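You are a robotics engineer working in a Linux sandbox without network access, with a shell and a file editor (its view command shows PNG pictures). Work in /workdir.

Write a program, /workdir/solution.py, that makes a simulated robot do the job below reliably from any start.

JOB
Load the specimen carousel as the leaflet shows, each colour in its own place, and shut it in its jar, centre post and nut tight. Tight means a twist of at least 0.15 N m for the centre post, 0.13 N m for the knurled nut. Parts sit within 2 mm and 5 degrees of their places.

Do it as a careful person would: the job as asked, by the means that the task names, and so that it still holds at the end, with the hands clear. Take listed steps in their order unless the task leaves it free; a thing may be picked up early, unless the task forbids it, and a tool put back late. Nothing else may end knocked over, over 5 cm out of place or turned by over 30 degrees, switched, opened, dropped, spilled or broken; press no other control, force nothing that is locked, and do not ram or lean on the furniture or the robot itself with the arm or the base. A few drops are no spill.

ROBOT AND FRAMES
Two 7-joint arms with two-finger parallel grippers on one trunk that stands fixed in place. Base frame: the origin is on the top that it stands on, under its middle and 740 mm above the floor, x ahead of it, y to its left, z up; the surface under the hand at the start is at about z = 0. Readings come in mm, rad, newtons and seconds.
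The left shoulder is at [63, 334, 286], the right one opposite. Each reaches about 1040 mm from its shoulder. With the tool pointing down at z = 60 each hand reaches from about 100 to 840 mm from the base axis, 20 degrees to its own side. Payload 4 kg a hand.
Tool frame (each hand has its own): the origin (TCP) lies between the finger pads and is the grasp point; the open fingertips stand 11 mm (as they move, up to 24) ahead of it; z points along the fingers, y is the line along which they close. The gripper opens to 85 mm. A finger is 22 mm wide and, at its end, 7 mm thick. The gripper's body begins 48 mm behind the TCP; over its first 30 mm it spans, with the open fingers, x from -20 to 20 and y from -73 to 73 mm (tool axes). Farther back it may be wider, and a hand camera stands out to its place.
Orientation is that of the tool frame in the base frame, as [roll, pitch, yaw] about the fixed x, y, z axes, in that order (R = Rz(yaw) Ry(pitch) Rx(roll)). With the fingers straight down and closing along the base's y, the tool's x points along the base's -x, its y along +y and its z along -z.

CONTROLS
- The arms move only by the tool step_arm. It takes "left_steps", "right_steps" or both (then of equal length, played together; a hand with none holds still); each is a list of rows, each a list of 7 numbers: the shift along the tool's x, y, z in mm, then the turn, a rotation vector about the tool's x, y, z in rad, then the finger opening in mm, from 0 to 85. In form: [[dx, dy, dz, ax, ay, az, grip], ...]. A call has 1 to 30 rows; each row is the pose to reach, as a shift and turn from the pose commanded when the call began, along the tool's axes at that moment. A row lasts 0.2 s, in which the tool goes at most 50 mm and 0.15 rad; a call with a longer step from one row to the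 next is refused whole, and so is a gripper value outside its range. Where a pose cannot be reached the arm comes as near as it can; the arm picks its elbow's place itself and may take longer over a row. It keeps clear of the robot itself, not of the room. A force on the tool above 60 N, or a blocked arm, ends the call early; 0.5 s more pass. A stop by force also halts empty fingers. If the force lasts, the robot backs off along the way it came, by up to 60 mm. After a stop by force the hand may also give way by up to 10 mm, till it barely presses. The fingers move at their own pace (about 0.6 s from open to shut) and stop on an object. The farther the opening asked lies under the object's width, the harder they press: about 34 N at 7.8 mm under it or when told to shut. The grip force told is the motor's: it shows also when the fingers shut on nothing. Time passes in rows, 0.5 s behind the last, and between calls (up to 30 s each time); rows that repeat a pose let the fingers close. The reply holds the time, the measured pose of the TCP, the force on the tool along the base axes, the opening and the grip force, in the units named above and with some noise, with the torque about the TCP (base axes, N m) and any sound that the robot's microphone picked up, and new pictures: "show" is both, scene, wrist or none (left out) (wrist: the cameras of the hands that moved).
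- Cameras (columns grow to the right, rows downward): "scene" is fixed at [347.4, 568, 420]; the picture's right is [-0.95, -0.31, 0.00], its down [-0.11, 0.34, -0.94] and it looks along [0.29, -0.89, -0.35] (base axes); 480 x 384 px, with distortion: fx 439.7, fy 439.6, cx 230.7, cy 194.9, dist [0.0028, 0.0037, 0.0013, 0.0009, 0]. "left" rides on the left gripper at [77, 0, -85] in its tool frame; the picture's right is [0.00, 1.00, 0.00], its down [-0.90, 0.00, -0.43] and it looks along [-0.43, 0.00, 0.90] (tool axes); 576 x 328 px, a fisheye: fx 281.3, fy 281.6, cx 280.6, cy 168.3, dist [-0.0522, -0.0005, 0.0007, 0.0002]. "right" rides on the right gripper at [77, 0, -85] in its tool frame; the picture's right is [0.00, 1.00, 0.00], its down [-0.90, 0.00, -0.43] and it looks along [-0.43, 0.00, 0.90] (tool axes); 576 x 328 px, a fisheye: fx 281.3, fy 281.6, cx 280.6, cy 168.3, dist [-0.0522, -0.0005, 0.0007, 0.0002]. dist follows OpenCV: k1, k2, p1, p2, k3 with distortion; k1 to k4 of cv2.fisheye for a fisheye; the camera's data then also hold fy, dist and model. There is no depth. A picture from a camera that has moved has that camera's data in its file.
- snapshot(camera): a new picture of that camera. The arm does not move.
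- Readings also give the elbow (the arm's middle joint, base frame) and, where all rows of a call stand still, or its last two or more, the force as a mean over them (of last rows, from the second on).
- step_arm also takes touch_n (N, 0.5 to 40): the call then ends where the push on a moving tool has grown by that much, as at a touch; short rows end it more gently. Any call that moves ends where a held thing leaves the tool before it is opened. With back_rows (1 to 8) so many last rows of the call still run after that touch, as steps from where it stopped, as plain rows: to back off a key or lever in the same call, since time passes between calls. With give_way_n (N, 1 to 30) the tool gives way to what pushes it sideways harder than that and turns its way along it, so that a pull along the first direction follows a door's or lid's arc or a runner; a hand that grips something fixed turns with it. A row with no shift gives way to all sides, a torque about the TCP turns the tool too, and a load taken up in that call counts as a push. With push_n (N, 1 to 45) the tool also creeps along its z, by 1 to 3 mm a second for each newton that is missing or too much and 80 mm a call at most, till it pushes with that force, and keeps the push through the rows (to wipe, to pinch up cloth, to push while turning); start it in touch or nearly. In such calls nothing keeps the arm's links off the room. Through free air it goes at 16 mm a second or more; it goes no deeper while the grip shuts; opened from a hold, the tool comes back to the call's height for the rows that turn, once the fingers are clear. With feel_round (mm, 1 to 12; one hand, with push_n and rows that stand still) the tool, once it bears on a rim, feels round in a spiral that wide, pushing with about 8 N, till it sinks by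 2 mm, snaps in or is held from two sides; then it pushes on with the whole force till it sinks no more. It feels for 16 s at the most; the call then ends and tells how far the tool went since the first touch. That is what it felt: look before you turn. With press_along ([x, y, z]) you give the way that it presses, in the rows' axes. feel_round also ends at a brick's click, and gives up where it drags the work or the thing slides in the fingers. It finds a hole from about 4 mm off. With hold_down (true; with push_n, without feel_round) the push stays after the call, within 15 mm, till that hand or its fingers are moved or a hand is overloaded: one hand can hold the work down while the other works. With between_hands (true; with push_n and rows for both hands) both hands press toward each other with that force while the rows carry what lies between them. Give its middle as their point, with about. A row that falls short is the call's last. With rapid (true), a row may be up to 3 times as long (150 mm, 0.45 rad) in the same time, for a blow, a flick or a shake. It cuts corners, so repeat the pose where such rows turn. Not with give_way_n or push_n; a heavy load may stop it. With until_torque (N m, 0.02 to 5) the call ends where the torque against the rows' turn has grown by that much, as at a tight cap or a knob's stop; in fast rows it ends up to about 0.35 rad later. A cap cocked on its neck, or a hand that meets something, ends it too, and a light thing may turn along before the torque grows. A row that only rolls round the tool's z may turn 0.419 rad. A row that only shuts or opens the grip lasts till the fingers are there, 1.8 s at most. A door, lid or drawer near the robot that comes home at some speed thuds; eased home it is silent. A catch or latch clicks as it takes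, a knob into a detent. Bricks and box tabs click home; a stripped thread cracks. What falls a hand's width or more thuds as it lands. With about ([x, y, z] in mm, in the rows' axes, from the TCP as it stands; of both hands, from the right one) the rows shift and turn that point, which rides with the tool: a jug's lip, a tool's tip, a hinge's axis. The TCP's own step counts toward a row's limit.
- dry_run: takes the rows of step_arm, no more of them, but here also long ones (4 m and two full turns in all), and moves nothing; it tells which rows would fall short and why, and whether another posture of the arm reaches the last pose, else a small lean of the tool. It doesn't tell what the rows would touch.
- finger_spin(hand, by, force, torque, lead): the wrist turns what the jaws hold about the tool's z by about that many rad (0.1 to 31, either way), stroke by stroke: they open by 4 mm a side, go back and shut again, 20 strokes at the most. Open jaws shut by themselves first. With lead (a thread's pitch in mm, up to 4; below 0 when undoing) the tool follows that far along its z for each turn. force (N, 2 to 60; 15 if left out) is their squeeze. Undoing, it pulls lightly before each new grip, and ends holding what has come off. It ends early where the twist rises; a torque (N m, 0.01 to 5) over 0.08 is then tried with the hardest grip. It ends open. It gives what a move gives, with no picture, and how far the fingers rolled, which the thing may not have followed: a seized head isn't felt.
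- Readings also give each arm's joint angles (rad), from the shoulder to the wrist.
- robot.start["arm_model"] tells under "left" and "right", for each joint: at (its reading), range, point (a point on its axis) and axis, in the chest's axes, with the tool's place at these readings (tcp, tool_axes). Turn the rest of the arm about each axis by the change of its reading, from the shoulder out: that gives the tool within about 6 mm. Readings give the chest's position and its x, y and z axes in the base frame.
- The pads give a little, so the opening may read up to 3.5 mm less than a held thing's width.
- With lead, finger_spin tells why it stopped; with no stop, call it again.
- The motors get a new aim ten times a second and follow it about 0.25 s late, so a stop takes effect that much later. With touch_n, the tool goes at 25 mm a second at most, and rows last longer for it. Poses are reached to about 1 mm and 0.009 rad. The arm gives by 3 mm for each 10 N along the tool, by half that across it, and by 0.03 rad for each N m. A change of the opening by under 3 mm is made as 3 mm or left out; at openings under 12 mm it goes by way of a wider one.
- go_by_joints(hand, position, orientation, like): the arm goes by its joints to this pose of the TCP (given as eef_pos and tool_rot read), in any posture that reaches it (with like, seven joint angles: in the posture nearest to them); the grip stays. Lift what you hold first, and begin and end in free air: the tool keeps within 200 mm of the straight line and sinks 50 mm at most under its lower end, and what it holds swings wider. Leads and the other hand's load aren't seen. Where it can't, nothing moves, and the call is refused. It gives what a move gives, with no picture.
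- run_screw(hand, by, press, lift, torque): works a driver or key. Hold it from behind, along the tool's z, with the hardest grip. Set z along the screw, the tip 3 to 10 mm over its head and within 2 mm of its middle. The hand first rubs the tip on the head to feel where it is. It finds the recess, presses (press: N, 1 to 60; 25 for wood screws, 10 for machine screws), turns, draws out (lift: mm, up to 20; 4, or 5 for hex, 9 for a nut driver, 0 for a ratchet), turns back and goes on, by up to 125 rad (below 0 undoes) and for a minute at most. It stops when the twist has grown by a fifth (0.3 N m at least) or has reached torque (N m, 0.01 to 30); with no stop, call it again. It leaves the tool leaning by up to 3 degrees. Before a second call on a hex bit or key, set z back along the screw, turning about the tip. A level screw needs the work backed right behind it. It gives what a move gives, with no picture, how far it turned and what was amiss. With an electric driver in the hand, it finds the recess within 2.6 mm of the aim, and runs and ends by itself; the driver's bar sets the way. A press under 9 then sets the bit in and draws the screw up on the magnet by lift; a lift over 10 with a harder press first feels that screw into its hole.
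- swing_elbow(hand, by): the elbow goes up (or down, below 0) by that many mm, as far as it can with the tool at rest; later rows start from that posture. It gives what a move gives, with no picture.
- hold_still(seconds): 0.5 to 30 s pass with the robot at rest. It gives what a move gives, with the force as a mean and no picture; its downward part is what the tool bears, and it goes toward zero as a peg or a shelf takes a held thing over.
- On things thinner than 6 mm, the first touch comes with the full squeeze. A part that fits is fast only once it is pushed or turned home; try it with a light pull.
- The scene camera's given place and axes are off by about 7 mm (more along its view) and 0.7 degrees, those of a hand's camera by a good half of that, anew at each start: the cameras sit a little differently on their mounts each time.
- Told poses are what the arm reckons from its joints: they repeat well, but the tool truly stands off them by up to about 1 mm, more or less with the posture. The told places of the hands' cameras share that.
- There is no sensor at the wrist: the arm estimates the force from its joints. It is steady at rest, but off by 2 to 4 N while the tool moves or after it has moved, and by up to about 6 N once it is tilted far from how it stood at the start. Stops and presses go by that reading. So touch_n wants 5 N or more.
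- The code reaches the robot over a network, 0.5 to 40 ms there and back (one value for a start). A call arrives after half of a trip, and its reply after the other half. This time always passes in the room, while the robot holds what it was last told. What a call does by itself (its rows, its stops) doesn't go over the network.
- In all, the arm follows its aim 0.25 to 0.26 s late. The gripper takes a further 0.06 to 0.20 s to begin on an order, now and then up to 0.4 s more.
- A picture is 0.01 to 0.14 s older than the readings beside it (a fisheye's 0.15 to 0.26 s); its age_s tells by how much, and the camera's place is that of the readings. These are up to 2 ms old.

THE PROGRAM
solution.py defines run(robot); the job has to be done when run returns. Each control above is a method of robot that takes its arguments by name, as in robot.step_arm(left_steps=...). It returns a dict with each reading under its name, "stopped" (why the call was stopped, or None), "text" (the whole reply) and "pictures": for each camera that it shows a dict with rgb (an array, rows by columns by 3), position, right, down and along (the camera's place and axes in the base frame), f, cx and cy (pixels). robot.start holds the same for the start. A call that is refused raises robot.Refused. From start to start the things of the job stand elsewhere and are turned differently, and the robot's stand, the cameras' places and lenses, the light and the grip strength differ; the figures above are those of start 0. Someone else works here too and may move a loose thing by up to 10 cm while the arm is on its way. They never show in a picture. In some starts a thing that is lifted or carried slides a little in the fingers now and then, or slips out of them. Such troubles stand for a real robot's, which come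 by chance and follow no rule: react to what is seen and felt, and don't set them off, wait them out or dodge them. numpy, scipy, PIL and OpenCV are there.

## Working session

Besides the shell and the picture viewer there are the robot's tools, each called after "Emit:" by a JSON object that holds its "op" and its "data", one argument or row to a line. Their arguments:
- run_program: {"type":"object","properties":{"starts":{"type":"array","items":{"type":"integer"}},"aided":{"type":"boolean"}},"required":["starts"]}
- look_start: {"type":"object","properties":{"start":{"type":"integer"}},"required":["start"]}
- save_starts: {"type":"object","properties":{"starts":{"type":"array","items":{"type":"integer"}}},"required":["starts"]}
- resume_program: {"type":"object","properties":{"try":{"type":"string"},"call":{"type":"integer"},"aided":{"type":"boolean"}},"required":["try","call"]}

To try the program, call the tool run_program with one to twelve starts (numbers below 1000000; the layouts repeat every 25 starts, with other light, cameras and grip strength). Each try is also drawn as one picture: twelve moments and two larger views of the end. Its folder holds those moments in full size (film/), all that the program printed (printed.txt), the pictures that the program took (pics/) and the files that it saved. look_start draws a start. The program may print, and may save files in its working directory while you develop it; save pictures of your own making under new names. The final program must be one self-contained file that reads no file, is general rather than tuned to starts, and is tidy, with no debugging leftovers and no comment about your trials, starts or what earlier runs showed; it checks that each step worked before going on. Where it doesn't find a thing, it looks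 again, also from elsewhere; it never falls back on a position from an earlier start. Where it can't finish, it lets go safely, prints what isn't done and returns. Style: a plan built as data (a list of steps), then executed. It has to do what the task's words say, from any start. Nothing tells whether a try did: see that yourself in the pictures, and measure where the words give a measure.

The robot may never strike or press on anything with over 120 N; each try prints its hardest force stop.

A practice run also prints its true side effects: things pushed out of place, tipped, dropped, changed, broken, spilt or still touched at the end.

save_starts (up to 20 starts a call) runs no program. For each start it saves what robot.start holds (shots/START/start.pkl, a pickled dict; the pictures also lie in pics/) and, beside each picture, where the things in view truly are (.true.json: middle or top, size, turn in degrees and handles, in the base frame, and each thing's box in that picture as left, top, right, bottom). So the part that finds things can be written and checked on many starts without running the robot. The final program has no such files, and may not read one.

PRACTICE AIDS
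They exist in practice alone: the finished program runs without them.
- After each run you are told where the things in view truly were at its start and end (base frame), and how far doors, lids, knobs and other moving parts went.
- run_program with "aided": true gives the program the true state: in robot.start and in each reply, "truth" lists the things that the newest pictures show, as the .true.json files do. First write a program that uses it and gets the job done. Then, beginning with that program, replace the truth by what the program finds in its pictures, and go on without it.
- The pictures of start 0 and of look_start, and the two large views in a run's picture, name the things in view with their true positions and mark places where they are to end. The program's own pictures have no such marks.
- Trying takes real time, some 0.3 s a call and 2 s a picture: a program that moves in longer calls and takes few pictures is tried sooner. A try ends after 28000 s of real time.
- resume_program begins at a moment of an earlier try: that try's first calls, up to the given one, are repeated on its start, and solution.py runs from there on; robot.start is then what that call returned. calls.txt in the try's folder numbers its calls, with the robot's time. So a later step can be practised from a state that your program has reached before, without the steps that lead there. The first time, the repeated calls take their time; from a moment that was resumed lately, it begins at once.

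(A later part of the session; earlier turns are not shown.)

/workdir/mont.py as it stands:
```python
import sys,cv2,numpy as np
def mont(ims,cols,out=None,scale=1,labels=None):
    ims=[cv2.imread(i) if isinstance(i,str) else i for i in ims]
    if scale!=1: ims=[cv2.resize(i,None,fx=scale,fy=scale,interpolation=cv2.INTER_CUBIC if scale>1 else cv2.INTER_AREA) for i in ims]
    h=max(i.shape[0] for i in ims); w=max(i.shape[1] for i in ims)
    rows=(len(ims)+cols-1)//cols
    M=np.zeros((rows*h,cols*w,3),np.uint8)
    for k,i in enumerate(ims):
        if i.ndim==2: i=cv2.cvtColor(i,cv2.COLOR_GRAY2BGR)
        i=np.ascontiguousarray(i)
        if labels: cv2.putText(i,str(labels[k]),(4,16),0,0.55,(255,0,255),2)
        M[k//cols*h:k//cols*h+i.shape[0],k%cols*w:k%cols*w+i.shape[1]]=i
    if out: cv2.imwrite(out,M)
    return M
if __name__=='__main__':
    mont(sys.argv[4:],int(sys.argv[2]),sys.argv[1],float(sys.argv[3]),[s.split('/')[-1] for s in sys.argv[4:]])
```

```bash
cd /workdir && cat src/e_bench.py src/f_hand.py
```

```text
# ---------------------------------------------------------------- what stands on the bench


@dataclass(eq=False)
class Part:
    name: str
    kind: str
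    paint: str
    pose: np.ndarray = None         # None while it isn't known
    seat: np.ndarray = None         # its pose on the carousel, once it sits there
    last_seen: np.ndarray = None

    @property
    def shape(self):
        return SHAPES[self.kind]

    def lose(self):
        if self.pose is not None:
            self.last_seen = self.pose[:3, 3]
        self.pose = self.seat = None


def gap_to(shape, pose, points):
    """The least distance from the points to a part; below 0 if one lies inside it."""
    local = moved(np.linalg.inv(pose), points)
    radial, height = np.hypot(local[:, 0], local[:, 1]), local[:, 2]
    gaps = []
    for radius, bottom, top in shape.drums:
        beside, beyond = radial - radius, np.maximum(bottom - height, height - top)
        gaps.append(np.where((beside > 0) & (beyond > 0), np.hypot(beside, beyond), np.maximum(beside, beyond)).min())
    return min(gaps)


class Bench:
    """What is known of the things on the bench. The base's x axis points at its key pin."""

    def __init__(self, parts):
        self.parts = parts
        self.base = Part("base", "base", "black")
        self.rack = []          # the poses of its holes
        self.free_top = []      # spots at which things stood: the top is bare between them

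    def things(self, *without):
        known = [part for part in (self.base, *self.parts) if part.pose is not None and part not in without]
        return [(part.shape, part.pose) for part in known] + [(SHAPES["rack"], hole) for hole in self.rack]

    def put_base(self, pose):
        self.base.pose = pose
        for part in self.parts:
            if part.seat is not None:
                part.pose = pose @ part.seat

    def gaps(self, points, *without):
        """The distances from the points to those things that are near them."""
        low, high = points.min(0) - 30, points.max(0) + 30
        return np.array([30] + [gap_to(shape, pose, points) for shape, pose in self.things(*without)
                                if np.all(pose[:3, 3] + max(shape.radius, shape.top) > low)
                                and np.all(pose[:3, 3] - shape.radius < high)])

    def level_at(self, spot, margin, *without):
        """The height of the highest face within margin of the spot."""
        return max([0] + [pose[2, 3] + top for shape, pose in self.things(*without) for radius, _, top in shape.drums
                          if np.hypot(*(spot - pose[:3, 3])[:2]) < radius + margin])

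    def levels(self):
        """The heights of the faces that are wide enough for a part to stand on."""
        return sorted({0, RACK_TOP} | {round(pose[2, 3] + top) for shape, pose in self.things()
                                       for radius, _, top in shape.drums if radius > 50})

    def may_stand(self, part, spot):
        level = self.level_at(spot, part.shape.face[1] / 2, part)
        return abs(level - spot[2]) < 2 or (part.kind, spot[2], level) == ("stub", RACK_TOP, 0)

    def spot(self, parts, views, centre, span, levels):
        """Look in the pictures for these parts, all of one kind, and note where they stand."""
        shape = parts[0].shape
        spots = [spot for level in levels for spot in candidates(views, shape, np.r_[centre[:2], level], span)]
        for part in parts:
            found = sightings(views, shape, part.paint, [spot for spot in spots if self.may_stand(part, spot)])
            log("spot", part.name, [(round(q, 2), p[:3, 3].round()) for q, p in found[:2]])  # dev
            if found and found[0][0] > 0.55:
                part.pose = found[0][1]
                if part.kind == "stub" and part.pose[2, 3] == RACK_TOP:
                    self.rack.append(pose_of(part.pose[:3, 3] * (1, 1, 0)))
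                self.free_top.append(part.pose[:2, 3])

    def bare_spots(self, part):
        """Spots on the bare top with room for the part."""
        hull = cv2.convexHull(np.float32(self.free_top))
        spots = grid(450, 15) + self.base.pose[:3, 3] * (1, 1, 0)
        return [spot for spot in spots if cv2.pointPolygonTest(hull, tuple(spot[:2]), False) > 0
                and self.level_at(spot, part.shape.radius + 18, part) == 0]


# ---------------------------------------------------------------- looking, taking and putting down

LOOK_GAP = 45           # the hand looks at a part from this far off before it takes it
CAMERA_TILT = 0.445     # with this tilt the camera looks straight down
SURVEY = [(440, -170, 450), (520, -40, 300), (660, -360, 380), (880, -400, 320)]
LOOKOUTS = [(x, y, 390) for x in (300, 500, 700, 900) for y in (-600, -350, -100, 120)]


def grasp_stance(part, heading, tilt):
    """The stance at which the fingers hold a standing part. Tilted pads hold it near their lower corner."""
    crossing = min(9, 23 * tilt)
    axes = tool_pose([0, 0, 0, heading, tilt])[:3, :3]
    on_axis = part.pose[:3, 3] + (part.shape.tips + (11 - crossing) * np.sin(tilt)) * UP
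    return np.r_[on_axis - axes @ (-crossing, 0, tip_lead(part.shape.width)), heading, tilt]


class Hand:
    """The working arm with its camera, and the part that it holds."""

    def __init__(self, robot, bench):
        self.arm, self.bench = Arm(robot, "right"), bench
        self.camera = Camera(robot.start["pictures"]["right"], self.arm.pose)
        self.held, self.hold = None, None       # hold: the held part's pose in the tool frame

    # -------- moving

    def points_at(self, stance, opening):
        points = hand_points(round(opening))
        if self.held:
            points = np.concatenate([points, moved(self.hold, part_points(self.held.shape))])
        return moved(tool_pose(stance), points)

    def crowding(self, stances, opening, part):
        """How hard the things round the part hem the hand in at these stances; infinite if it would hit one."""
        points = np.concatenate([moved(tool_pose(stance), hand_points(round(opening))) for stance in stances])
        gaps = self.bench.gaps(points, part)
        return np.inf if min(gaps.min(), points[:, 2].min()) < 0.3 else (np.maximum(7 - gaps, 0) ** 2).sum() / 10

    def route(self, goal, opening):
        """Corners that lead to goal over the things on the way."""
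        start = self.arm.stance
        least = max(start[2], goal[2], 0 if self.held else 85)
        for height in np.arange(least, least + 200, 8):
            corners = [self.arm.within_reach(raised(end, height - end[2])) for end in (start, goal)]
            clouds = (self.points_at(stance, opening) for stance in [corners[0], *between(*corners, 15)])
            if all(min(self.bench.gaps(cloud, self.held).min(), cloud[:, 2].min()) > 12 for cloud in clouds):
                break
        return [raised(start, min(height - start[2], 30)), *corners]

    def travel(self, *ending, grip=None):
        """Go over the things on the way and through the last corners; return the view from there."""
        opening = self.arm.width if self.held else max(self.arm.width, grip or 0)
        lift, *corners = self.route(ending[0], opening)
        stances = along(self.arm.stance, [lift], 20) + along(lift, [*corners, *ending], 40)
        return self.go([self.arm.within_reach(stance) for stance in stances], grip)

    def go(self, stances, grip=None):
        """Go through the stances and return the view from the last."""
        arrived = self.arm.play(stances + stances[-1:], grip, show="wrist")
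        self.check_grip()
        self.arm.true_up()
        if not arrived or np.linalg.norm(self.arm.pose[:3, 3] - stances[-1][:3]) > 15:
            raise Trouble(f"the arm didn't get where it was sent ({self.arm.stopped})")
        return View(self.camera, self.arm.reply["pictures"]["right"]["rgb"], self.arm.pose, self.arm.width)

    def lookout(self, spot):
        """The stance at which the camera, at that spot, looks straight down."""
        stance = np.r_[spot, 0, CAMERA_TILT]
        return self.arm.within_reach(displaced(stance, -tool_pose(stance)[:3, :3] @ self.camera.mount[:3, 3]))

    def look_round(self, near):
        """Views from over a place, and then from ever farther off."""
        spots = sorted(LOOKOUTS, key=lambda spot: np.hypot(*(spot - near)[:2]))
        for spot in [np.r_[near[:2], 280], *spots]:
            yield self.travel(self.lookout(spot), grip=None if self.held else OPEN)

    # -------- finding

    def search(self, part):
        near = self.bench.base.pose[:3, 3] if part.last_seen is None else part.last_seen
        for view in self.look_round(near):
            self.bench.spot([part], [view], view.eye[:3, 3], 260, self.bench.levels())
            if part.pose is not None:
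                return
        raise Trouble(f"the {part.name} is nowhere to be seen")

    def measure(self, part, view, span=6):
        """Measure a part that stands close by; tell whether it is there."""
        pose, share = fit_standing([view], part.shape, part.pose, span)
        if part.kind == "plate":
            pose[:3, :3] = turn(key_hole_bearing([view], pose[:3, 3])[0] * UP)
            pose, share = settle(lambda at, reach: plate_traces([view], at, reach), pose, (2, 2, 0, 0, 0, 0.05), (2, 1.5))
        match = paint_match(coat([view], part.shape, pose), part.paint)
        log("measure", part.name, "shift", pose[:3, 3] - part.pose[:3, 3], "share %.2f paint %.2f" % (share, match))  # dev
        if share > 0.45 and match > 0.3:
            part.pose = pose
            return True
        return False

    # -------- taking

    def choose_grasp(self, part, turn_to_come=0.0):
        """The heading, tilt and opening at which the part is best taken."""
        bearing, choices = self.arm.bearing(part.pose[:3, 3]), []
        for offset in np.radians(np.arange(-120, 121, 10)):
            stances = (grasp_stance(part, bearing + offset, tilt) for tilt in np.radians(np.arange(0, 56, 2)))
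            grasp = next((stance for stance in stances if self.arm.reaches(stance)
                          and self.arm.reaches(raised(stance, LOOK_GAP))), None)
            if grasp is None or abs(offset + turn_to_come) > 2.2:
                continue
            way = [grasp, raised(grasp, 15), *(backed_off(grasp, gap) for gap in (15, 30, LOOK_GAP))]
            for spare, price in ((12, 0), (6, 1)):
                opening = part.shape.width + spare
                cost = price + 0.5 * abs(offset) + 8 * grasp[4] + 2 * (grasp[4] > 0) + self.crowding(way, opening, part)
                choices.append((cost, grasp[3], grasp[4], opening))
        if not choices or min(choices)[0] == np.inf:
            part.lose()
            raise Trouble(f"there is no room to take the {part.name}")
        return min(choices)[1:]

    def take(self, part, yaw_to_come=None):
        """Look at the part from close by and grip it."""
        for _ in range(5):
            if part.pose is None:
                self.search(part)
            expected = part.pose
            turn_to_come = 0 if yaw_to_come is None else wrapped(yaw_to_come - yaw_of(expected))
            heading, tilt, opening = self.choose_grasp(part, turn_to_come)
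            view = self.travel(backed_off(grasp_stance(part, heading, tilt), LOOK_GAP), grip=opening)
            if not self.measure(part, view):
                part.lose()
            elif np.linalg.norm(part.pose[:3, 3] - expected[:3, 3]) < 4 and abs(yaw_of(np.linalg.inv(expected) @ part.pose)) < 0.5:
                break
        else:
            raise Trouble(f"the {part.name} doesn't stay where it is seen")
        grasp = grasp_stance(part, heading, tilt)
        self.arm.move(backed_off(grasp, LOOK_GAP - 10), grasp, stride=5, touch_n=8)
        if np.linalg.norm(self.arm.pose[:3, 3] - grasp[:3]) > 3:
            raise Trouble(f"the fingers met something on their way to the {part.name}")
        self.arm.jaws(SHUT)
        if not -3.5 < self.arm.width - part.shape.width < 2:
            self.arm.jaws(opening)
            raise Trouble(f"the fingers didn't shut on the {part.name}")
        self.held, self.hold = part, np.linalg.inv(self.arm.pose) @ part.pose
        self.hold[1, 3], part.seat = 0, None

    def check_grip(self):
        part = self.held
        if part and (self.arm.width < part.shape.width - 4 or "left the tool" in (self.arm.stopped or "")):
            part.pose, self.held = self.arm.pose @ self.hold, None
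            part.lose()
            raise Trouble(f"the {part.name} slipped out of the fingers")

    def check_hold(self, view):
        """Measure how the held part sits in the fingers."""
        part, axes = self.held, view.tool[:3, :3]
        expected = view.tool @ self.hold
        pose = best_shift([view], part.shape, expected, grid(3, 0.5, axes[:, 0], 0.2 * axes[:, 1]))
        pose, share = settle(shape_tracer([view], part.shape), pose, (2, 0.5, 0, 0, 0, 0), (1.5, 1.25), axes, expected)
        free, free_share = settle(shape_tracer([view], part.shape), pose, (2, 0.5, 2, 0.02, 0.1, 0), (3, 1.5, 1.25), axes, expected)  # dev
        log("hold", part.name, self.hold[:3, 3], "shift", (pose - expected)[:3, 3] @ axes, "%.2f" % share, "free", (free - expected)[:3, 3] @ axes,  # dev
            np.degrees(Rotation.from_matrix(free[:3, :3] @ expected[:3, :3].T).as_rotvec() @ axes), "%.2f" % free_share)  # dev
        if share > 0.4:
            self.hold = np.linalg.inv(view.tool) @ pose

    # -------- putting down

    @property
    def hold_tilt(self):
        """The tilt of the tool at which the held part is upright."""
        return np.arctan2(self.hold[0, 2], -self.hold[2, 2])

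    def release_stance(self, position, heading):
        axes = tool_pose([0, 0, 0, heading, self.hold_tilt])[:3, :3]
        return np.r_[position - axes @ self.hold[:3, 3], heading, self.hold_tilt]

    def choose_release(self, positions, costs):
        """The position and the heading at which the held part is best put down."""
        choices = [(np.inf, 0, 0)]
        for index in np.argsort(costs):
            if costs[index] >= min(choices)[0]:
                break
            bearing = self.arm.bearing(positions[index])
            for offset in np.radians(np.arange(-120, 121, 10) if self.hold_tilt < 0.3 else np.arange(-50, 51, 10)):
                stance = self.release_stance(positions[index], bearing + offset)
                if self.arm.reaches(stance) and self.arm.reaches(raised(stance, LOOK_GAP)):
                    crowding = self.crowding([stance, raised(stance, 15), raised(stance, 30)], self.held.shape.width + 8, self.held)
                    choices.append((costs[index] + 0.5 * abs(offset) + crowding, index, stance[3]))
        cost, index, heading = min(choices)
        if cost == np.inf:
            raise Trouble(f"there is no room to put the {self.held.name} down")
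        return positions[index], heading

    def lower(self, goal, entry):
        """Bring the held part down till it touches, slowly from entry mm above goal on; tell how far above goal it is."""
        aimed = displaced(goal, (self.arm.aim - self.arm.pose)[:3, 3] * (1, 1, 0))
        corners = slack_taken_up(raised(aimed, entry + 2))
        stances = along(self.arm.stance, corners, 5) + between(corners[-1], raised(aimed, -3.5), 2.5)
        self.arm.play(stances, touch_n=7)
        self.check_grip()
        log("lower", self.held.name, self.arm.pose[:3, 3] - goal[:3], "comp", aimed[:2] - goal[:2])  # dev
        return self.arm.pose[2, 3] - goal[2]

    def insert(self, goal, entry, depth):
        """Lower the held part; if it stops more than depth above goal, feel for the way in. Tell whether it went in."""
        if self.lower(goal, entry) > depth:
            self.arm.press(10, feel_round=4)
            self.check_grip()
            self.arm.move(self.arm.stance_of(self.arm.pose))
            log("felt", self.arm.pose[:3, 3] - goal[:3])  # dev
        return self.arm.pose[2, 3] - goal[2] <= depth

    def let_go(self, pose):
        """Open the fingers a little and rise; return the view from there."""
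        part, self.held = self.held, None
        part.pose = pose
        self.arm.jaws(part.shape.width + 8)
        return self.rise()

    def rise(self):
        start = self.arm.stance
        return self.go([self.arm.within_reach(stance) for stance in between(start, raised(start, LOOK_GAP), 15)])

    def set_aside(self):
        """Put the held part on a bare spot from which it can be taken with the fingers straight down."""
        part, here = self.held, self.arm.pose[:3, 3]
        spots = [spot for spot in self.bench.bare_spots(part)
                 if self.arm.reaches(np.r_[spot + (part.shape.top + 24 + LOOK_GAP + 25) * UP, 0, 0])]
        spot, heading = self.choose_release(spots, [np.linalg.norm(spot - here) / 50 for spot in spots])
        self.check_hold(self.travel(raised(self.release_stance(spot, heading), 15)))
        self.lower(self.release_stance(spot, heading), 1)
        pose = self.arm.pose @ self.hold
        self.let_go(pose_of(pose[:3, 3] * (1, 1, 0), turn(yaw_of(pose) * UP)))
```

```bash
cd /workdir && cat src/g_job.py src/h_plan.py
```

```text
# ---------------------------------------------------------------- the steps of the job

PARKING = (250, 380, 330)
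ELBOW_UP = (0.4, 0.0, 0.0, 1.8, 0.0, 0.9, -0.4)
ENTRY = {"plate": 35, "post": 11, "mount": 7, "collar": 9, "stub": 8, "lid": 30, "nut": 12}


class Job:
    def __init__(self, robot, parts):
        self.robot, self.bench = robot, Bench(parts)
        self.hand = Hand(robot, self.bench)
        self.arm = self.hand.arm

    @property
    def plate_is_on(self):
        return any(part.kind == "plate" and part.seat is not None for part in self.bench.parts)

    def park_idle_hand(self):
        idle = Arm(self.robot, "left")
        if not idle.move(np.r_[PARKING, idle.stance[3:]]):
            raise Trouble("the left hand didn't get out of the way")

    def survey(self):
        """Find the base, calibrate the camera on it, and find every part."""
        hand, bench = self.hand, self.bench
        self.arm.move(raised(self.arm.stance, 400 - self.arm.stance[2]))
        self.arm.go_by_joints(hand.lookout(SURVEY[0]), ELBOW_UP)
        views = [hand.go(between(self.arm.stance, hand.lookout(spot), 40), OPEN) for spot in SURVEY]
        centre, clarity = find_seal(views, np.mean(SURVEY, axis=0), 350)
        log("seal", centre, clarity)  # dev
        if clarity < 0.3:
            centre = self.search_base(np.mean(SURVEY, axis=0))[0]
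        hand.camera.grey = bench_colour(views, centre)
        close = [hand.travel(np.r_[centre[:2], 100, heading, 0]) for heading in (-1.4, 0, 1.4)]
        views = [View(hand.camera, view.rgb, view.tool, view.opening) for view in views]
        centre, share = calibrate(views + close, centre)
        log("calibrated", centre, share, hand.camera.mount[:3, 3], hand.camera.grey)  # dev
        if share < 0.5:
            raise Trouble("the base's red ring doesn't show clearly")
        bench.put_base(pose_of(centre, turn(key_pin_bearing(close, centre)[0] * UP)))
        for kind in ("plate", "lid", "mount", "collar", "nut", "post", "stub"):
            bench.spot([part for part in bench.parts if part.kind == kind], views, np.mean(SURVEY, axis=0), 450,
                       [RACK_TOP if kind == "stub" else 0])
        for part in bench.parts:
            if part.pose is None:
                hand.search(part)

    def search_base(self, near):
        for view in self.hand.look_round(near):
            centre, clarity = find_seal([view], view.eye[:3, 3], 250)
            if clarity > 0.3:
                return centre, view
        raise Trouble("the base is nowhere to be seen")

    def measure_carousel(self, view):
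        """Measure where the base stands, with the plate if that is on it; tell whether it is there."""
        hand, bench = self.hand, self.bench
        occluders = [(part.shape, part.pose) for part in bench.parts if part.seat is not None and part.kind != "lid"]
        if hand.held and hand.held.kind != "lid":
            occluders.append((hand.held.shape, view.tool @ hand.hold))

        def tracer(pose, reach):
            traces = seal_traces([view], pose, reach, occluders)
            if self.plate_is_on:
                traces += plate_traces([view], pose, reach, [o for o in occluders if o[0] != SHAPES["plate"]], PLATE_SEAT)
            return traces

        pose, share = settle(tracer, bench.base.pose, (3, 3, 0.5, 0, 0, 0.03 * self.plate_is_on), (6, 3, 1.5),
                             expected=bench.base.pose - pose_of(bench.base.pose[2, 3] * UP) + np.eye(4))
        log("carousel", pose[:3, 3], "%.1f" % np.degrees(yaw_of(pose)), "shift", (pose - bench.base.pose)[:3, 3], "share %.2f" % share)  # dev
        if share > 0.5:
            bench.put_base(pose)
        return share > 0.5

    def find_carousel_again(self):
        hand, bench = self.hand, self.bench
        if hand.held and hand.held.kind in ("plate", "lid"):
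            hand.set_aside()
        centre, view = self.search_base(bench.base.pose[:3, 3])
        bench.put_base(pose_of(centre, bench.base.pose[:3, :3]))
        view = hand.travel(hand.lookout(centre + 260 * UP))
        bearing = key_hole_bearing([view], centre + PLATE_SEAT * UP) if self.plate_is_on else key_pin_bearing([view], centre)
        bench.put_base(pose_of(centre, turn(bearing[0] * UP)))
        if not self.measure_carousel(view):
            raise Trouble("the carousel can't be made out")

    def goal_for(self, seat, heading):
        """The stance at which the held part sits in its seat."""
        pose = self.bench.base.pose @ seat
        if self.hand.held.kind == "plate":
            bearing = self.arm.bearing(pose[:3, 3])
            turned = yaw_of(tool_pose(self.hand.release_stance(pose[:3, 3], bearing)) @ self.hand.hold)
            heading = bearing + wrapped(yaw_of(pose) - turned)
        return self.hand.release_stance(pose[:3, 3], heading)

    def bring(self, part, seat):
        """Take the part and hold it over its seat; return the stance at which it would sit there."""
        hand, bench = self.hand, self.bench
        for _ in range(4):
            if hand.held is None:
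                hand.take(part, yaw_of(bench.base.pose) if part.kind == "plate" else None)
            if abs(hand.hold_tilt) > (0.35 if part.kind in ("lid", "plate") else 0.03):
                hand.set_aside()
                continue
            heading = hand.choose_release([(bench.base.pose @ seat)[:3, 3]], [0])[1]
            hover = raised(self.goal_for(seat, heading), ENTRY[part.kind] + 12)
            if part.kind == "plate":
                hover = displaced(hover, polar(-20, hover[3]))      # so that the red ring shows beside it
            view = hand.travel(*slack_taken_up(hover))
            hand.check_hold(view)
            if self.measure_carousel(view):
                return self.goal_for(seat, heading)
            self.find_carousel_again()
        raise Trouble(f"the {part.name} couldn't be brought over its place")

    def leave(self, part, seat):
        """Let go of the part and see that it sits in its seat."""
        view = self.hand.let_go(self.bench.base.pose @ seat)
        part.seat = seat
        if not (self.measure_carousel(view) and self.hand.measure(part, view, 3)
                and np.linalg.norm((part.pose - self.bench.base.pose @ seat)[:3, 3]) < 2):
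            log("CHECK FAILED", part.name); part.pose = self.bench.base.pose @ seat; return  # dev
            part.lose()
            raise Trouble(f"the {part.name} doesn't sit in its place")

    def fit(self, part, seat):
        """Put the part into its seat on the carousel."""
        if not self.hand.insert(self.bring(part, seat), ENTRY[part.kind], 2.5):
            raise Trouble(f"the {part.name} didn't go in")
        self.leave(part, seat)

    def screw_on(self, part, seat, pitch, torque):
        """Set the part on its thread and turn it till it is tight."""
        if not self.hand.insert(self.bring(part, seat), ENTRY[part.kind], 7.5):
            raise Trouble(f"the {part.name} didn't go onto its thread")
        for _ in range(4):
            self.arm.note(self.robot.finger_spin(hand="right", by=18, force=15, torque=torque, lead=pitch))
            log("spun", repr(self.arm.stopped))  # dev
            if "stopped" in self.arm.reply["text"]:
                break
        self.arm.grip = self.arm.width
        DEV.twist_test(self)  # dev
        self.leave(part, seat)

    def recover(self):
        """Get clear after a step went wrong."""
        self.arm.move(self.arm.within_reach(raised(self.arm.stance, 40)), stride=15)

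    def withdraw(self):
        if self.hand.held:
            self.hand.set_aside()
        self.hand.travel(self.hand.lookout(self.bench.base.pose[:3, 3] + 330 * UP), grip=OPEN)


# ---------------------------------------------------------------- the plan

# The leaflet's places, in degrees from the key pin, anticlockwise as seen from above, in its order.
MOUNTS = {"black": 60, "red": 300, "green": 180}
STUBS = {"yellow": 36, "black": 72, "orange": 108, "blue": 144, "white": 180,
         "red": 216, "teal": 252, "pink": 288, "green": 324, "purple": 0}
ATTEMPTS = 5


@dataclass
class Step:
    title: str
    action: callable
    arguments: tuple = ()


def seat_at(height, radius=0, degrees=0):
    return pose_of(polar(radius, np.radians(degrees), height))


def make_plan():
    def fitting(name, kind, paint, seat):
        return Step(f"put the {name} in its place", Job.fit, (Part(name, kind, paint), seat))

    def screwing(name, kind, paint, seat, pitch, torque):
        return Step(f"screw the {name} tight", Job.screw_on, (Part(name, kind, paint), seat, pitch, torque))

    return [
        Step("move the left hand aside", Job.park_idle_hand),
        Step("find the parts", Job.survey),
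        fitting("plate", "plate", "white", seat_at(PLATE_SEAT)),
        screwing("centre post", "post", "brass", seat_at(44), 1.25, 0.24),
        *(fitting(f"{paint} mount", "mount", paint, seat_at(24, 34, degrees)) for paint, degrees in MOUNTS.items()),
        *(fitting(f"{paint} mount's collar", "collar", "copper", seat_at(34, 34, degrees)) for paint, degrees in MOUNTS.items()),
        *(fitting(f"{paint} stub", "stub", paint, seat_at(PLATE_TOP, 66, degrees)) for paint, degrees in STUBS.items()),
        fitting("lid", "lid", "white", seat_at(16)),
        screwing("knurled nut", "nut", "black", seat_at(82), 1.0, 0.21),
    ]


def carry_out(job, step):
    """Try the step till it works; tell whether it did."""
    for _ in range(ATTEMPTS):
        log("=== STEP", step.title)  # dev
        try:
            step.action(job, *step.arguments)
            return True
        except (Trouble, job.robot.Refused) as trouble:
            print(f"{step.title}: {trouble}")
            log("TROUBLE", trouble)  # dev
            job.recover()
    return False


def run(robot):
    robot = DEV.begin(robot)  # dev
    plan = make_plan()
    job = Job(robot, [step.arguments[0] for step in plan if step.arguments])
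    plan = DEV.choose(job, plan)  # dev
    while plan and carry_out(job, plan[0]):
        plan.pop(0)
    try:
        job.withdraw()
    except (Trouble, robot.Refused) as trouble:
        print(f"withdraw the hand: {trouble}")
    print("Not done: " + "; ".join(step.title for step in plan) if plan else "The carousel is loaded and shut in its jar.")
    DEV.end()  # dev
```

```bash
cd /workdir && cat mock.py tlib.py && ls && ls runs | tail -40
```

```text
import sys,pickle,json,importlib.util,os,time,cv2,numpy as np
os.makedirs('/tmp/mock',exist_ok=True)
spec=importlib.util.spec_from_file_location('solution','/workdir/solution.py'); S=importlib.util.module_from_spec(spec); sys.modules['solution']=S; spec.loader.exec_module(S)
from scipy.spatial.transform import Rotation as Rot
COL=dict(yellow=(220,190,40),orange=(215,110,35),red=(200,50,45),pink=(215,140,160),purple=(130,60,160),blue=(55,70,170),teal=(50,175,170),green=(60,150,62),white=(215,212,210),black=(40,40,40),brass=(170,135,50),copper=(200,120,65))
def truth(s):
    T={}
    for c in ['scene','left','right']:
        for t in json.load(open(f'/workdir/shots/{s%25}/pics/000_{c}.true.json'))['things']: T[tuple(t['centre'])]=t
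    return list(T.values())
class Thing:
    def __init__(s,kind,paint,pose): s.kind,s.paint,s.pose=kind,paint,pose; s.shape=S.SHAPES[kind]
class Mock:
    class Refused(Exception): pass
    def __init__(s,seed,events=()):
        s.rng=np.random.default_rng(seed); s.start=pickle.load(open(f'/workdir/shots/{seed%25}/start.pkl','rb')); s.events=dict(events); s.n=0; s.t=0; s.lifts=0
        s.tool={k:S.pose_of(s.start[k+'_eef_pos'],Rot.from_euler('xyz',s.start[k+'_tool_rot']).as_matrix()) for k in('left','right')}; s.w=85; s.held=None; s.turns=0
        s.cam=S.Camera(s.start['pictures']['right'],s.tool['right']); s.cam.mount=s.cam.mount@S.shifted(np.eye(4),s.rng.normal(size=6)*[2,2,2,.004,.004,.004])
        v,u=np.mgrid[:328,:576]; d=(np.dstack([u,v])-s.cam.middle)/s.cam.focal; r=np.linalg.norm(d,axis=2); th=r.copy()
        for _ in range(6): th=r/np.polyval(s.cam.bend,th**2)
        s.rays=np.dstack([d/r[...,None]*np.sin(th)[...,None],np.cos(th)]).astype(np.float32)
        T=truth(seed); g=lambda n:[t for t in T if t['name']==n]; at=lambda t,z=0,y=0:S.pose_of([*t[:2],z],S.turn(y*S.UP))
        s.things=[Thing('base','black',at(g('jar base')[0]['centre'],0,.8)),Thing('plate','white',at(g('carousel plate')[0]['centre'],0,1.4))]
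        s.things+=[Thing('mount',p,at(t['centre'])) for p,t in zip(S.MOUNTS,g('small mount'))]+[Thing('collar','copper',at(t['centre'])) for t in g('grounding collar')]
        st=[np.array(t['centre']) for t in g('pin stub')]
        while len(st)<10:
            c=st[s.rng.integers(len(st))]+S.polar(48,s.rng.uniform(0,7))
            if min(np.linalg.norm(c-o) for o in st)>47: st.append(c)
        s.things+=[Thing('stub',p,at(c,12)) for p,c in zip(S.STUBS,st)]+[Thing('rack','black',at(c)) for c in st]
        for kind,p,c in(('lid','white',(750,-570)),('post','brass',(730,-280)),('nut','black',(650,-200))):
            for k in range(999):
                q=np.array(c)+s.rng.normal(size=2)*k/3
                if all(np.linalg.norm(q-o.pose[:2,3])>o.shape.radius+S.SHAPES[kind].radius+20 for o in s.things): break
            s.things.append(Thing(kind,p,at(q)))
    def find(s,kind,paint=None): return next(t for t in s.things if t.kind==kind and paint in(None,t.paint))
    def render(s):
        eye=s.tool['right']@s.cam.mount; D=s.rays@eye[:3,:3].T.astype(np.float32); o=eye[:3,3]
        depth=np.where(D[...,2]<-1e-3,-o[2]/np.minimum(D[...,2],-1e-3),1e5); im=np.full((328,576,3),140,np.float32); inv=np.linalg.inv(eye)
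        for t in sorted(s.things,key=lambda t:t.kind=='lid'):
            px=s.cam.pixels(S.moved(inv@t.pose,S.part_points(t.shape))); lo=np.maximum(px.min(0).astype(int)-3,0); hi=px.max(0).astype(int)+4
            if (hi<=0).any(): continue
            sl=np.s_[lo[1]:hi[1],lo[0]:hi[0]]; d=D[sl]@t.pose[:3,:3]; e=S.moved(np.linalg.inv(t.pose),o)
            if not d.size: continue
            for k,(R,z0,z1) in enumerate(t.shape.drums):
                a=(d[...,:2]**2).sum(2)+1e-12; b=d[...,:2]@e[:2]; disc=b*b-a*(e[:2]@e[:2]-R*R); q=np.sqrt(np.maximum(disc,0)); ta,tb=(z0-e[2])/d[...,2],(z1-e[2])/d[...,2]
                tin=np.maximum((-b-q)/a,np.minimum(ta,tb)); hit=(disc>0)&(tin<np.minimum((-b+q)/a,np.maximum(ta,tb)))&(tin>0)&(tin<depth[sl]+.01)
                P=e+tin[...,None]*d; top=P[...,2]>z1-.01; r=np.hypot(P[...,0],P[...,1]); c=np.tile(np.float32(COL[t.paint]),d.shape[:2]+(1,))
                if t.kind=='rack': c[:]=90
                if (t.kind,k) in(('stub',0),('stub',2),('post',1),('base',2)): c[:]=185
                if t.kind=='base': c[top&(abs(np.linalg.norm((P+d/d[...,2:])[...,:2],axis=2)-87.5)<1.3)]=(200,70,40)
                if t.kind=='mount': c[top&(r<4.6)]=200
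                if t.kind=='collar': c[top&(r<10.4)]=80
                if t.kind in('plate','lid') and k: c[top&(r<t.shape.marks[0][0])]=30
                if t.kind=='plate':
                    kk=np.hypot(P[...,0]-42,P[...,1]); c[top&(kk<6.8)]=(200,50,40); c[top&(kk<4.8)]=215; c[top&(kk<3.5)]=30
                    for h in S.polar(66,np.radians(np.arange(0,360,36))): c[top&(np.linalg.norm(P[...,:2]-h[:2],axis=2)<2)]=30
                c[~top]*=.65
                if (t.kind,k)==('lid',0): c=im[sl]*np.where(top[...,None],(.8,.9,.88),(.62,.75,.73))
                im[sl][hit]=c[hit]; depth[sl][hit]=tin[hit]
            if t.kind=='base' and s.find('plate').pose[2,3]<5:
                for z in range(20,32): cv2.circle(im,tuple(int(v*16) for v in s.cam.pixels(S.moved(inv@t.pose,[42,0,z]))),int(16*3*281/np.linalg.norm(e-[42,0,25])),(190,40,40),-1,8,4)
        im[s.cam.clear_of_fingers(s.w)==0]=20
        im=np.clip(cv2.GaussianBlur(im,(0,0),.8)+s.rng.normal(size=im.shape)*2,0,255).astype(np.uint8); cv2.imwrite('/tmp/mock/%03d.jpg'%s.n,im[...,::-1]); return im
    def floor(s,t):
        "height of t's origin when it rests where it is"
        xy=t.pose[:2,3]; b=s.find('base').pose; rel=S.moved(np.linalg.inv(b),t.pose[:3,3]); r=np.hypot(*rel[:2]); pl=s.find('plate')
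        if t.pose[2,2]<.95: return -min(S.moved(S.pose_of([0,0,0],t.pose[:3,:3]),S.part_points(t.shape))[:,2])+(30 if r<80 else 0)
        for st in S.make_plan():
            if st.arguments and st.arguments[0].kind==t.kind and np.linalg.norm(st.arguments[1][:2,3]-rel[:2])<3:
                return st.arguments[1][2,3]+(max(0,4.8-s.turns*1.15) if t.kind in('post','nut') else 0)
        lv=12 if any(o.kind=='rack' and np.linalg.norm(o.pose[:2,3]-xy)<30 for o in s.things) else 0 if r>95 else 30 if pl.pose[2,3]>5 and pl is not t else 15
        return lv+(8 if t.kind=='stub' and not any(o.kind=='rack' and np.linalg.norm(o.pose[:2,3]-xy)<2 for o in s.things) else 0)
    def reply(s,stopped=None,show=None,text=''):
        s.n+=1; r=dict(s.start); r.update(stopped=stopped,text=text+(stopped or ''),time=s.t,pictures={})
        for k,p in s.tool.items():
            r[k+'_eef_pos']=list(p[:3,3].round(1).tolist()); r[k+'_tool_rot']=list(Rot.from_matrix(p[:3,:3]).as_euler('xyz'))
        p=s.tool['right']; r['right_width']=s.w; r['right_joint angles']=[0]*6+[S.wrapped(np.arctan2(p[0,1],-p[1,1])-np.arctan2(p[1,3]+334,p[0,3]-62))]
        if show: r['pictures']={'right':dict(rgb=s.render())}
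        if s.n in s.events: s.events[s.n](s)
        return r
    def jaw(s,g):
        T=s.tool['right']
        if s.held and g>s.w: s.held.pose[2,3]=s.floor(s.held); s.held=None
        if not s.held and g<s.w:
            for t in s.things[::-1]:
                c=S.moved(np.linalg.inv(T)@t.pose,[0,0,t.shape.tips+3])
                if t.shape.width and abs(c[0])<12 and abs(c[1])<s.w/2-t.shape.width/2+.5 and 5<c[2]<26 and g<t.shape.width:
                    t.pose[:3,3]-=T[:3,1]*c[1]; s.held=t; s.hold=np.linalg.inv(T)@t.pose; s.w=t.shape.width-.4; s.lifts+=1; s.since=0; s.turns*=t.pose[2,3]>30; break
        if not s.held: s.w=g
    def step_arm(s,left_steps=None,right_steps=None,show=None,touch_n=None,**kw):
        side,rows=('left',left_steps) if left_steps else('right',right_steps); T0=s.tool[side]; assert 1<=len(rows)<=30; prev=np.zeros(7); s.t+=.5
        for r in np.array(rows):
            da=(Rot.from_rotvec(r[3:6])*Rot.from_rotvec(prev[3:6]).inv()).as_rotvec(); roll=np.linalg.norm(da[:2])<1e-3 and np.linalg.norm((r-prev)[:3])<1e-3
            if np.linalg.norm((r-prev)[:3])>50 or np.linalg.norm(da)>(.419 if roll else .15): raise s.Refused('step too long %s'%(r-prev))
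            prev=r; s.t+=.2; before=s.tool[side]; s.tool[side]=T0@S.pose_of(r[:3],S.turn(r[3:6]))
            if side=='left': continue
            if s.held:
                s.held.pose=s.tool[side]@s.hold; under=s.floor(s.held)-s.held.pose[2,3]; s.since+=1
                if s.held.kind in('post','nut') and under>-1.5 and roll:
                    s.turns+=da[2]/6.283
                    if s.turns>4.1 and 'until_torque' in kw: return s.reply('torque grown',show)
                if under>.5 and touch_n:
                    s.tool[side][2,3]+=under; s.held.pose[2,3]+=under; return s.reply("the commanded pose now lies on the row's line",show)
                f=s.events.get(('lift',s.lifts))
                if f and s.since==6:
                    t=s.held; f(s,t)
                    if not s.held: s.w=0; return s.reply('the held thing left the tool',show)
            s.jaw(r[6]); pts=S.moved(s.tool[side],S.hand_points(round(s.w)))
            if s.held: pts2=S.moved(s.held.pose,S.part_points(s.held.shape))
            for t in s.things:
                if t is not s.held and np.linalg.norm((t.pose-s.tool[side])[:3,3])<220:
                    if S.gap_to(t.shape,t.pose,pts)<-.5: print('MOCK hand hits',t.kind,t.paint,'call',s.n+1)
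                    if s.held and np.linalg.norm((before-s.tool[side])[:2,3])>6 and S.gap_to(t.shape,t.pose,pts2)<-.5 and s.held.kind!='lid': print('MOCK',s.held.kind,'hits',t.kind,'call',s.n+1)
        return s.reply(None,show)
    def hold_still(s,seconds): return s.reply()
    def go_by_joints(s,hand,position,orientation,like): s.tool[hand]=S.pose_of(position,Rot.from_euler('xyz',orientation).as_matrix()); return s.reply()
    def finger_spin(s,hand,by,force,torque,lead):
        s.jaw(0); t=s.held; z=t.pose[2,3]; s.turns+=by/6.283; s.jaw(s.w+8); s.tool[hand][2,3]+=t.pose[2,3]-z; s.t+=4*by
        return s.reply('it turns too hard' if s.turns>4.1 else None,text='fingers rolled: %.1f strokes: 3 '%by)
    def report(s):
        b=np.linalg.inv(s.find('base').pose); print('calls',s.n,'time %.0f'%s.t)
        for st in S.make_plan():
            if st.arguments:
                p,seat=st.arguments[:2]; e=min(np.linalg.norm((b@t.pose-seat)[:3,3]) for t in s.things if (t.kind,t.paint)==(p.kind,p.paint)); print('%s %.1f'%(p.name,e),end='; ')
        print()
if __name__=='__main__':
    os.chdir('/tmp/mock'); m=Mock(int(sys.argv[1])); t0=time.time(); S.run(m); m.report(); print('real %.0f'%(time.time()-t0))
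import glob,json,pickle,sys,time,cv2,numpy as np
np.set_printoptions(precision=2,suppress=True,linewidth=200)
for f in sorted(glob.glob('/workdir/src/[a-y]_*.py')): exec(compile(open(f).read(),f,'exec'))
from mont import mont
def log(*a): print(*a)
NOM=pose_of([77,0,-85],np.array([[0,1,0],[-0.9026,0,-0.4305],[-0.4305,0,0.9026]]).T)
def pic(png):
    j=json.load(open(png[:-4]+'.json')); j['rgb']=cv2.imread(png)[...,::-1].copy(); return j
def toolof(j):
    return pose_of(j['position'],Rotation.from_matrix(np.column_stack([j[n] for n in('right','down','along')])).as_matrix())@np.linalg.inv(NOM)
def loadrun(d,openings):
    J=[pic(f) for f in sorted(glob.glob(d+'/pics/*_right.png'))[1:]]
    cam=Camera(J[0],toolof(J[0])); return cam,[View(cam,j['rgb'],toolof(j),w) for j,w in zip(J,openings)]
def truth(s):
    T={}
    for c in ['scene','left','right']:
        for t in json.load(open(f'/workdir/shots/{s%25}/pics/000_{c}.true.json'))['things']: T[tuple(t['centre'])]=t
    return list(T.values())
def draw(view,items,scale=3,box=None,mask=False,gain=1):
    im=np.clip(view.image[...,::-1]*140*gain,0,255).astype(np.uint8)
    if mask: im[cv2.morphologyEx(view.clear,cv2.MORPH_GRADIENT,np.ones((2,2)))>0]=(0,255,0)
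    P=[view.project(moved(p,outline_from(view,s,p)[0])) for s,p in items]
    if box is None: x0=y0=0
    else:
        c=P[0].mean(0) if box[0] is None else box[:2]; h=box[2]; x0,y0=int(c[0]-h),int(c[1]-h)
        im=cv2.warpAffine(im,np.float32([[1,0,-x0],[0,1,-y0]]),(2*h,2*h))
    im=cv2.resize(im,None,fx=scale,fy=scale,interpolation=cv2.INTER_CUBIC)
    for p in P:
        for u,v in p: cv2.circle(im,(int((u-x0+.5)*scale),int((v-y0+.5)*scale)),1 if scale>4 else 0,(255,0,255) if scale<5 else (255,255,0),-1)
    return im
def dataset(s):
    cam,V=loadrun(f'runs/009_start{s}',[85]*3+[44]*3+[85]*6+[30])
    b,sc=find_seal(V[:2],(560,-350),200); cam.grey=bench_colour(V[:2],b)
    for v in V: v.__dict__.pop('image',None)
    m0=cam.mount; b,ok=calibrate(V[:2]+V[6:9],b)
    for v in V: v.__dict__.pop('clear',None)
    return cam,V,b,sc,ok,np.linalg.inv(m0)@cam.mount
class Run:
    def __init__(s,d):
        s.d=d if '/' in d else '/workdir/runs/'+d; s.meta=pickle.load(open(s.d+'/meta.pkl','rb')); s.j0=pic(s.d+'/pics/000_right.png')
        import re; s.pics=[int(n) for n in re.findall(r"#(\d+) [^\n]*'show'",open(s.d+'/log.txt').read())]
        F=sorted(glob.glob(s.d+'/pics/*_right.png'),key=lambda f:int(f.split('/')[-1].split('_')[0]))[1:]; s.file=dict(zip(s.pics,F)); s.pics=[n for n in s.pics if n in s.meta]
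    def view(s,n):
        m=s.meta[n]; last=s.meta[max(s.meta)]; cam=Camera(s.j0,toolof(s.j0)); cam.mount,cam.grey=last['mount'],last['grey']
        return View(cam,cv2.imread(s.file[n])[...,::-1].copy(),pose_of(m['pos'],Rotation.from_euler('xyz',m['rot']).as_matrix()),m['width'])
    def held(s,n):
        m=s.meta[n]; return (SHAPES[m['parts'][m['held']][0]],s.view(n).tool@m['hold']) if m['held'] else None
    def show(s,n,scale=1,box=None,over=True):
        h=s.held(n); im=draw(s.view(n),[h] if h and over else [],scale,box); cv2.putText(im,s.d[-3:]+' #%d'%n,(4,14),0,.5,(255,0,255),1); return im
def sheet(ims,cols,out='v/m1.png'):
    ims=ims+[0*ims[0]]*(-len(ims)%cols); cv2.imwrite('/workdir/'+out,np.vstack([np.hstack(ims[i:i+cols]) for i in range(0,len(ims),cols)]))
__pycache__
build.sh
camlib.py
choose.py
dev.py
dims.py
ex1.py
ex2.py
ex3.py
ex4.py
ex5.py
fitlib.py
geo1.py
geo2.pkl
geo2.py
geo3.py
layouts.txt
leaf.py
mlib.py
mock.py
mont.py
pics
q.py
runs
shots
solution.py
src
start0
t1.py
t2.py
t3.py
t4.py
tlib.py
up.py
v
005_start1
006_start0
007_start0
008_start0
009_start101
009_start102
009_start103
009_start104
009_start105
009_start106
009_start107
009_start108
009_start109
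009_start110
009_start111
009_start112
010_start213
010_start214
010_start215
010_start216
010_start217
010_start218
010_start219
010_start220
010_start221
010_start222
010_start223
010_start224
011_start0
011_start220
011_start301
011_start302
011_start303
011_start304
011_start305
011_start306
011_start307
011_start308
011_start309
011_start326
```

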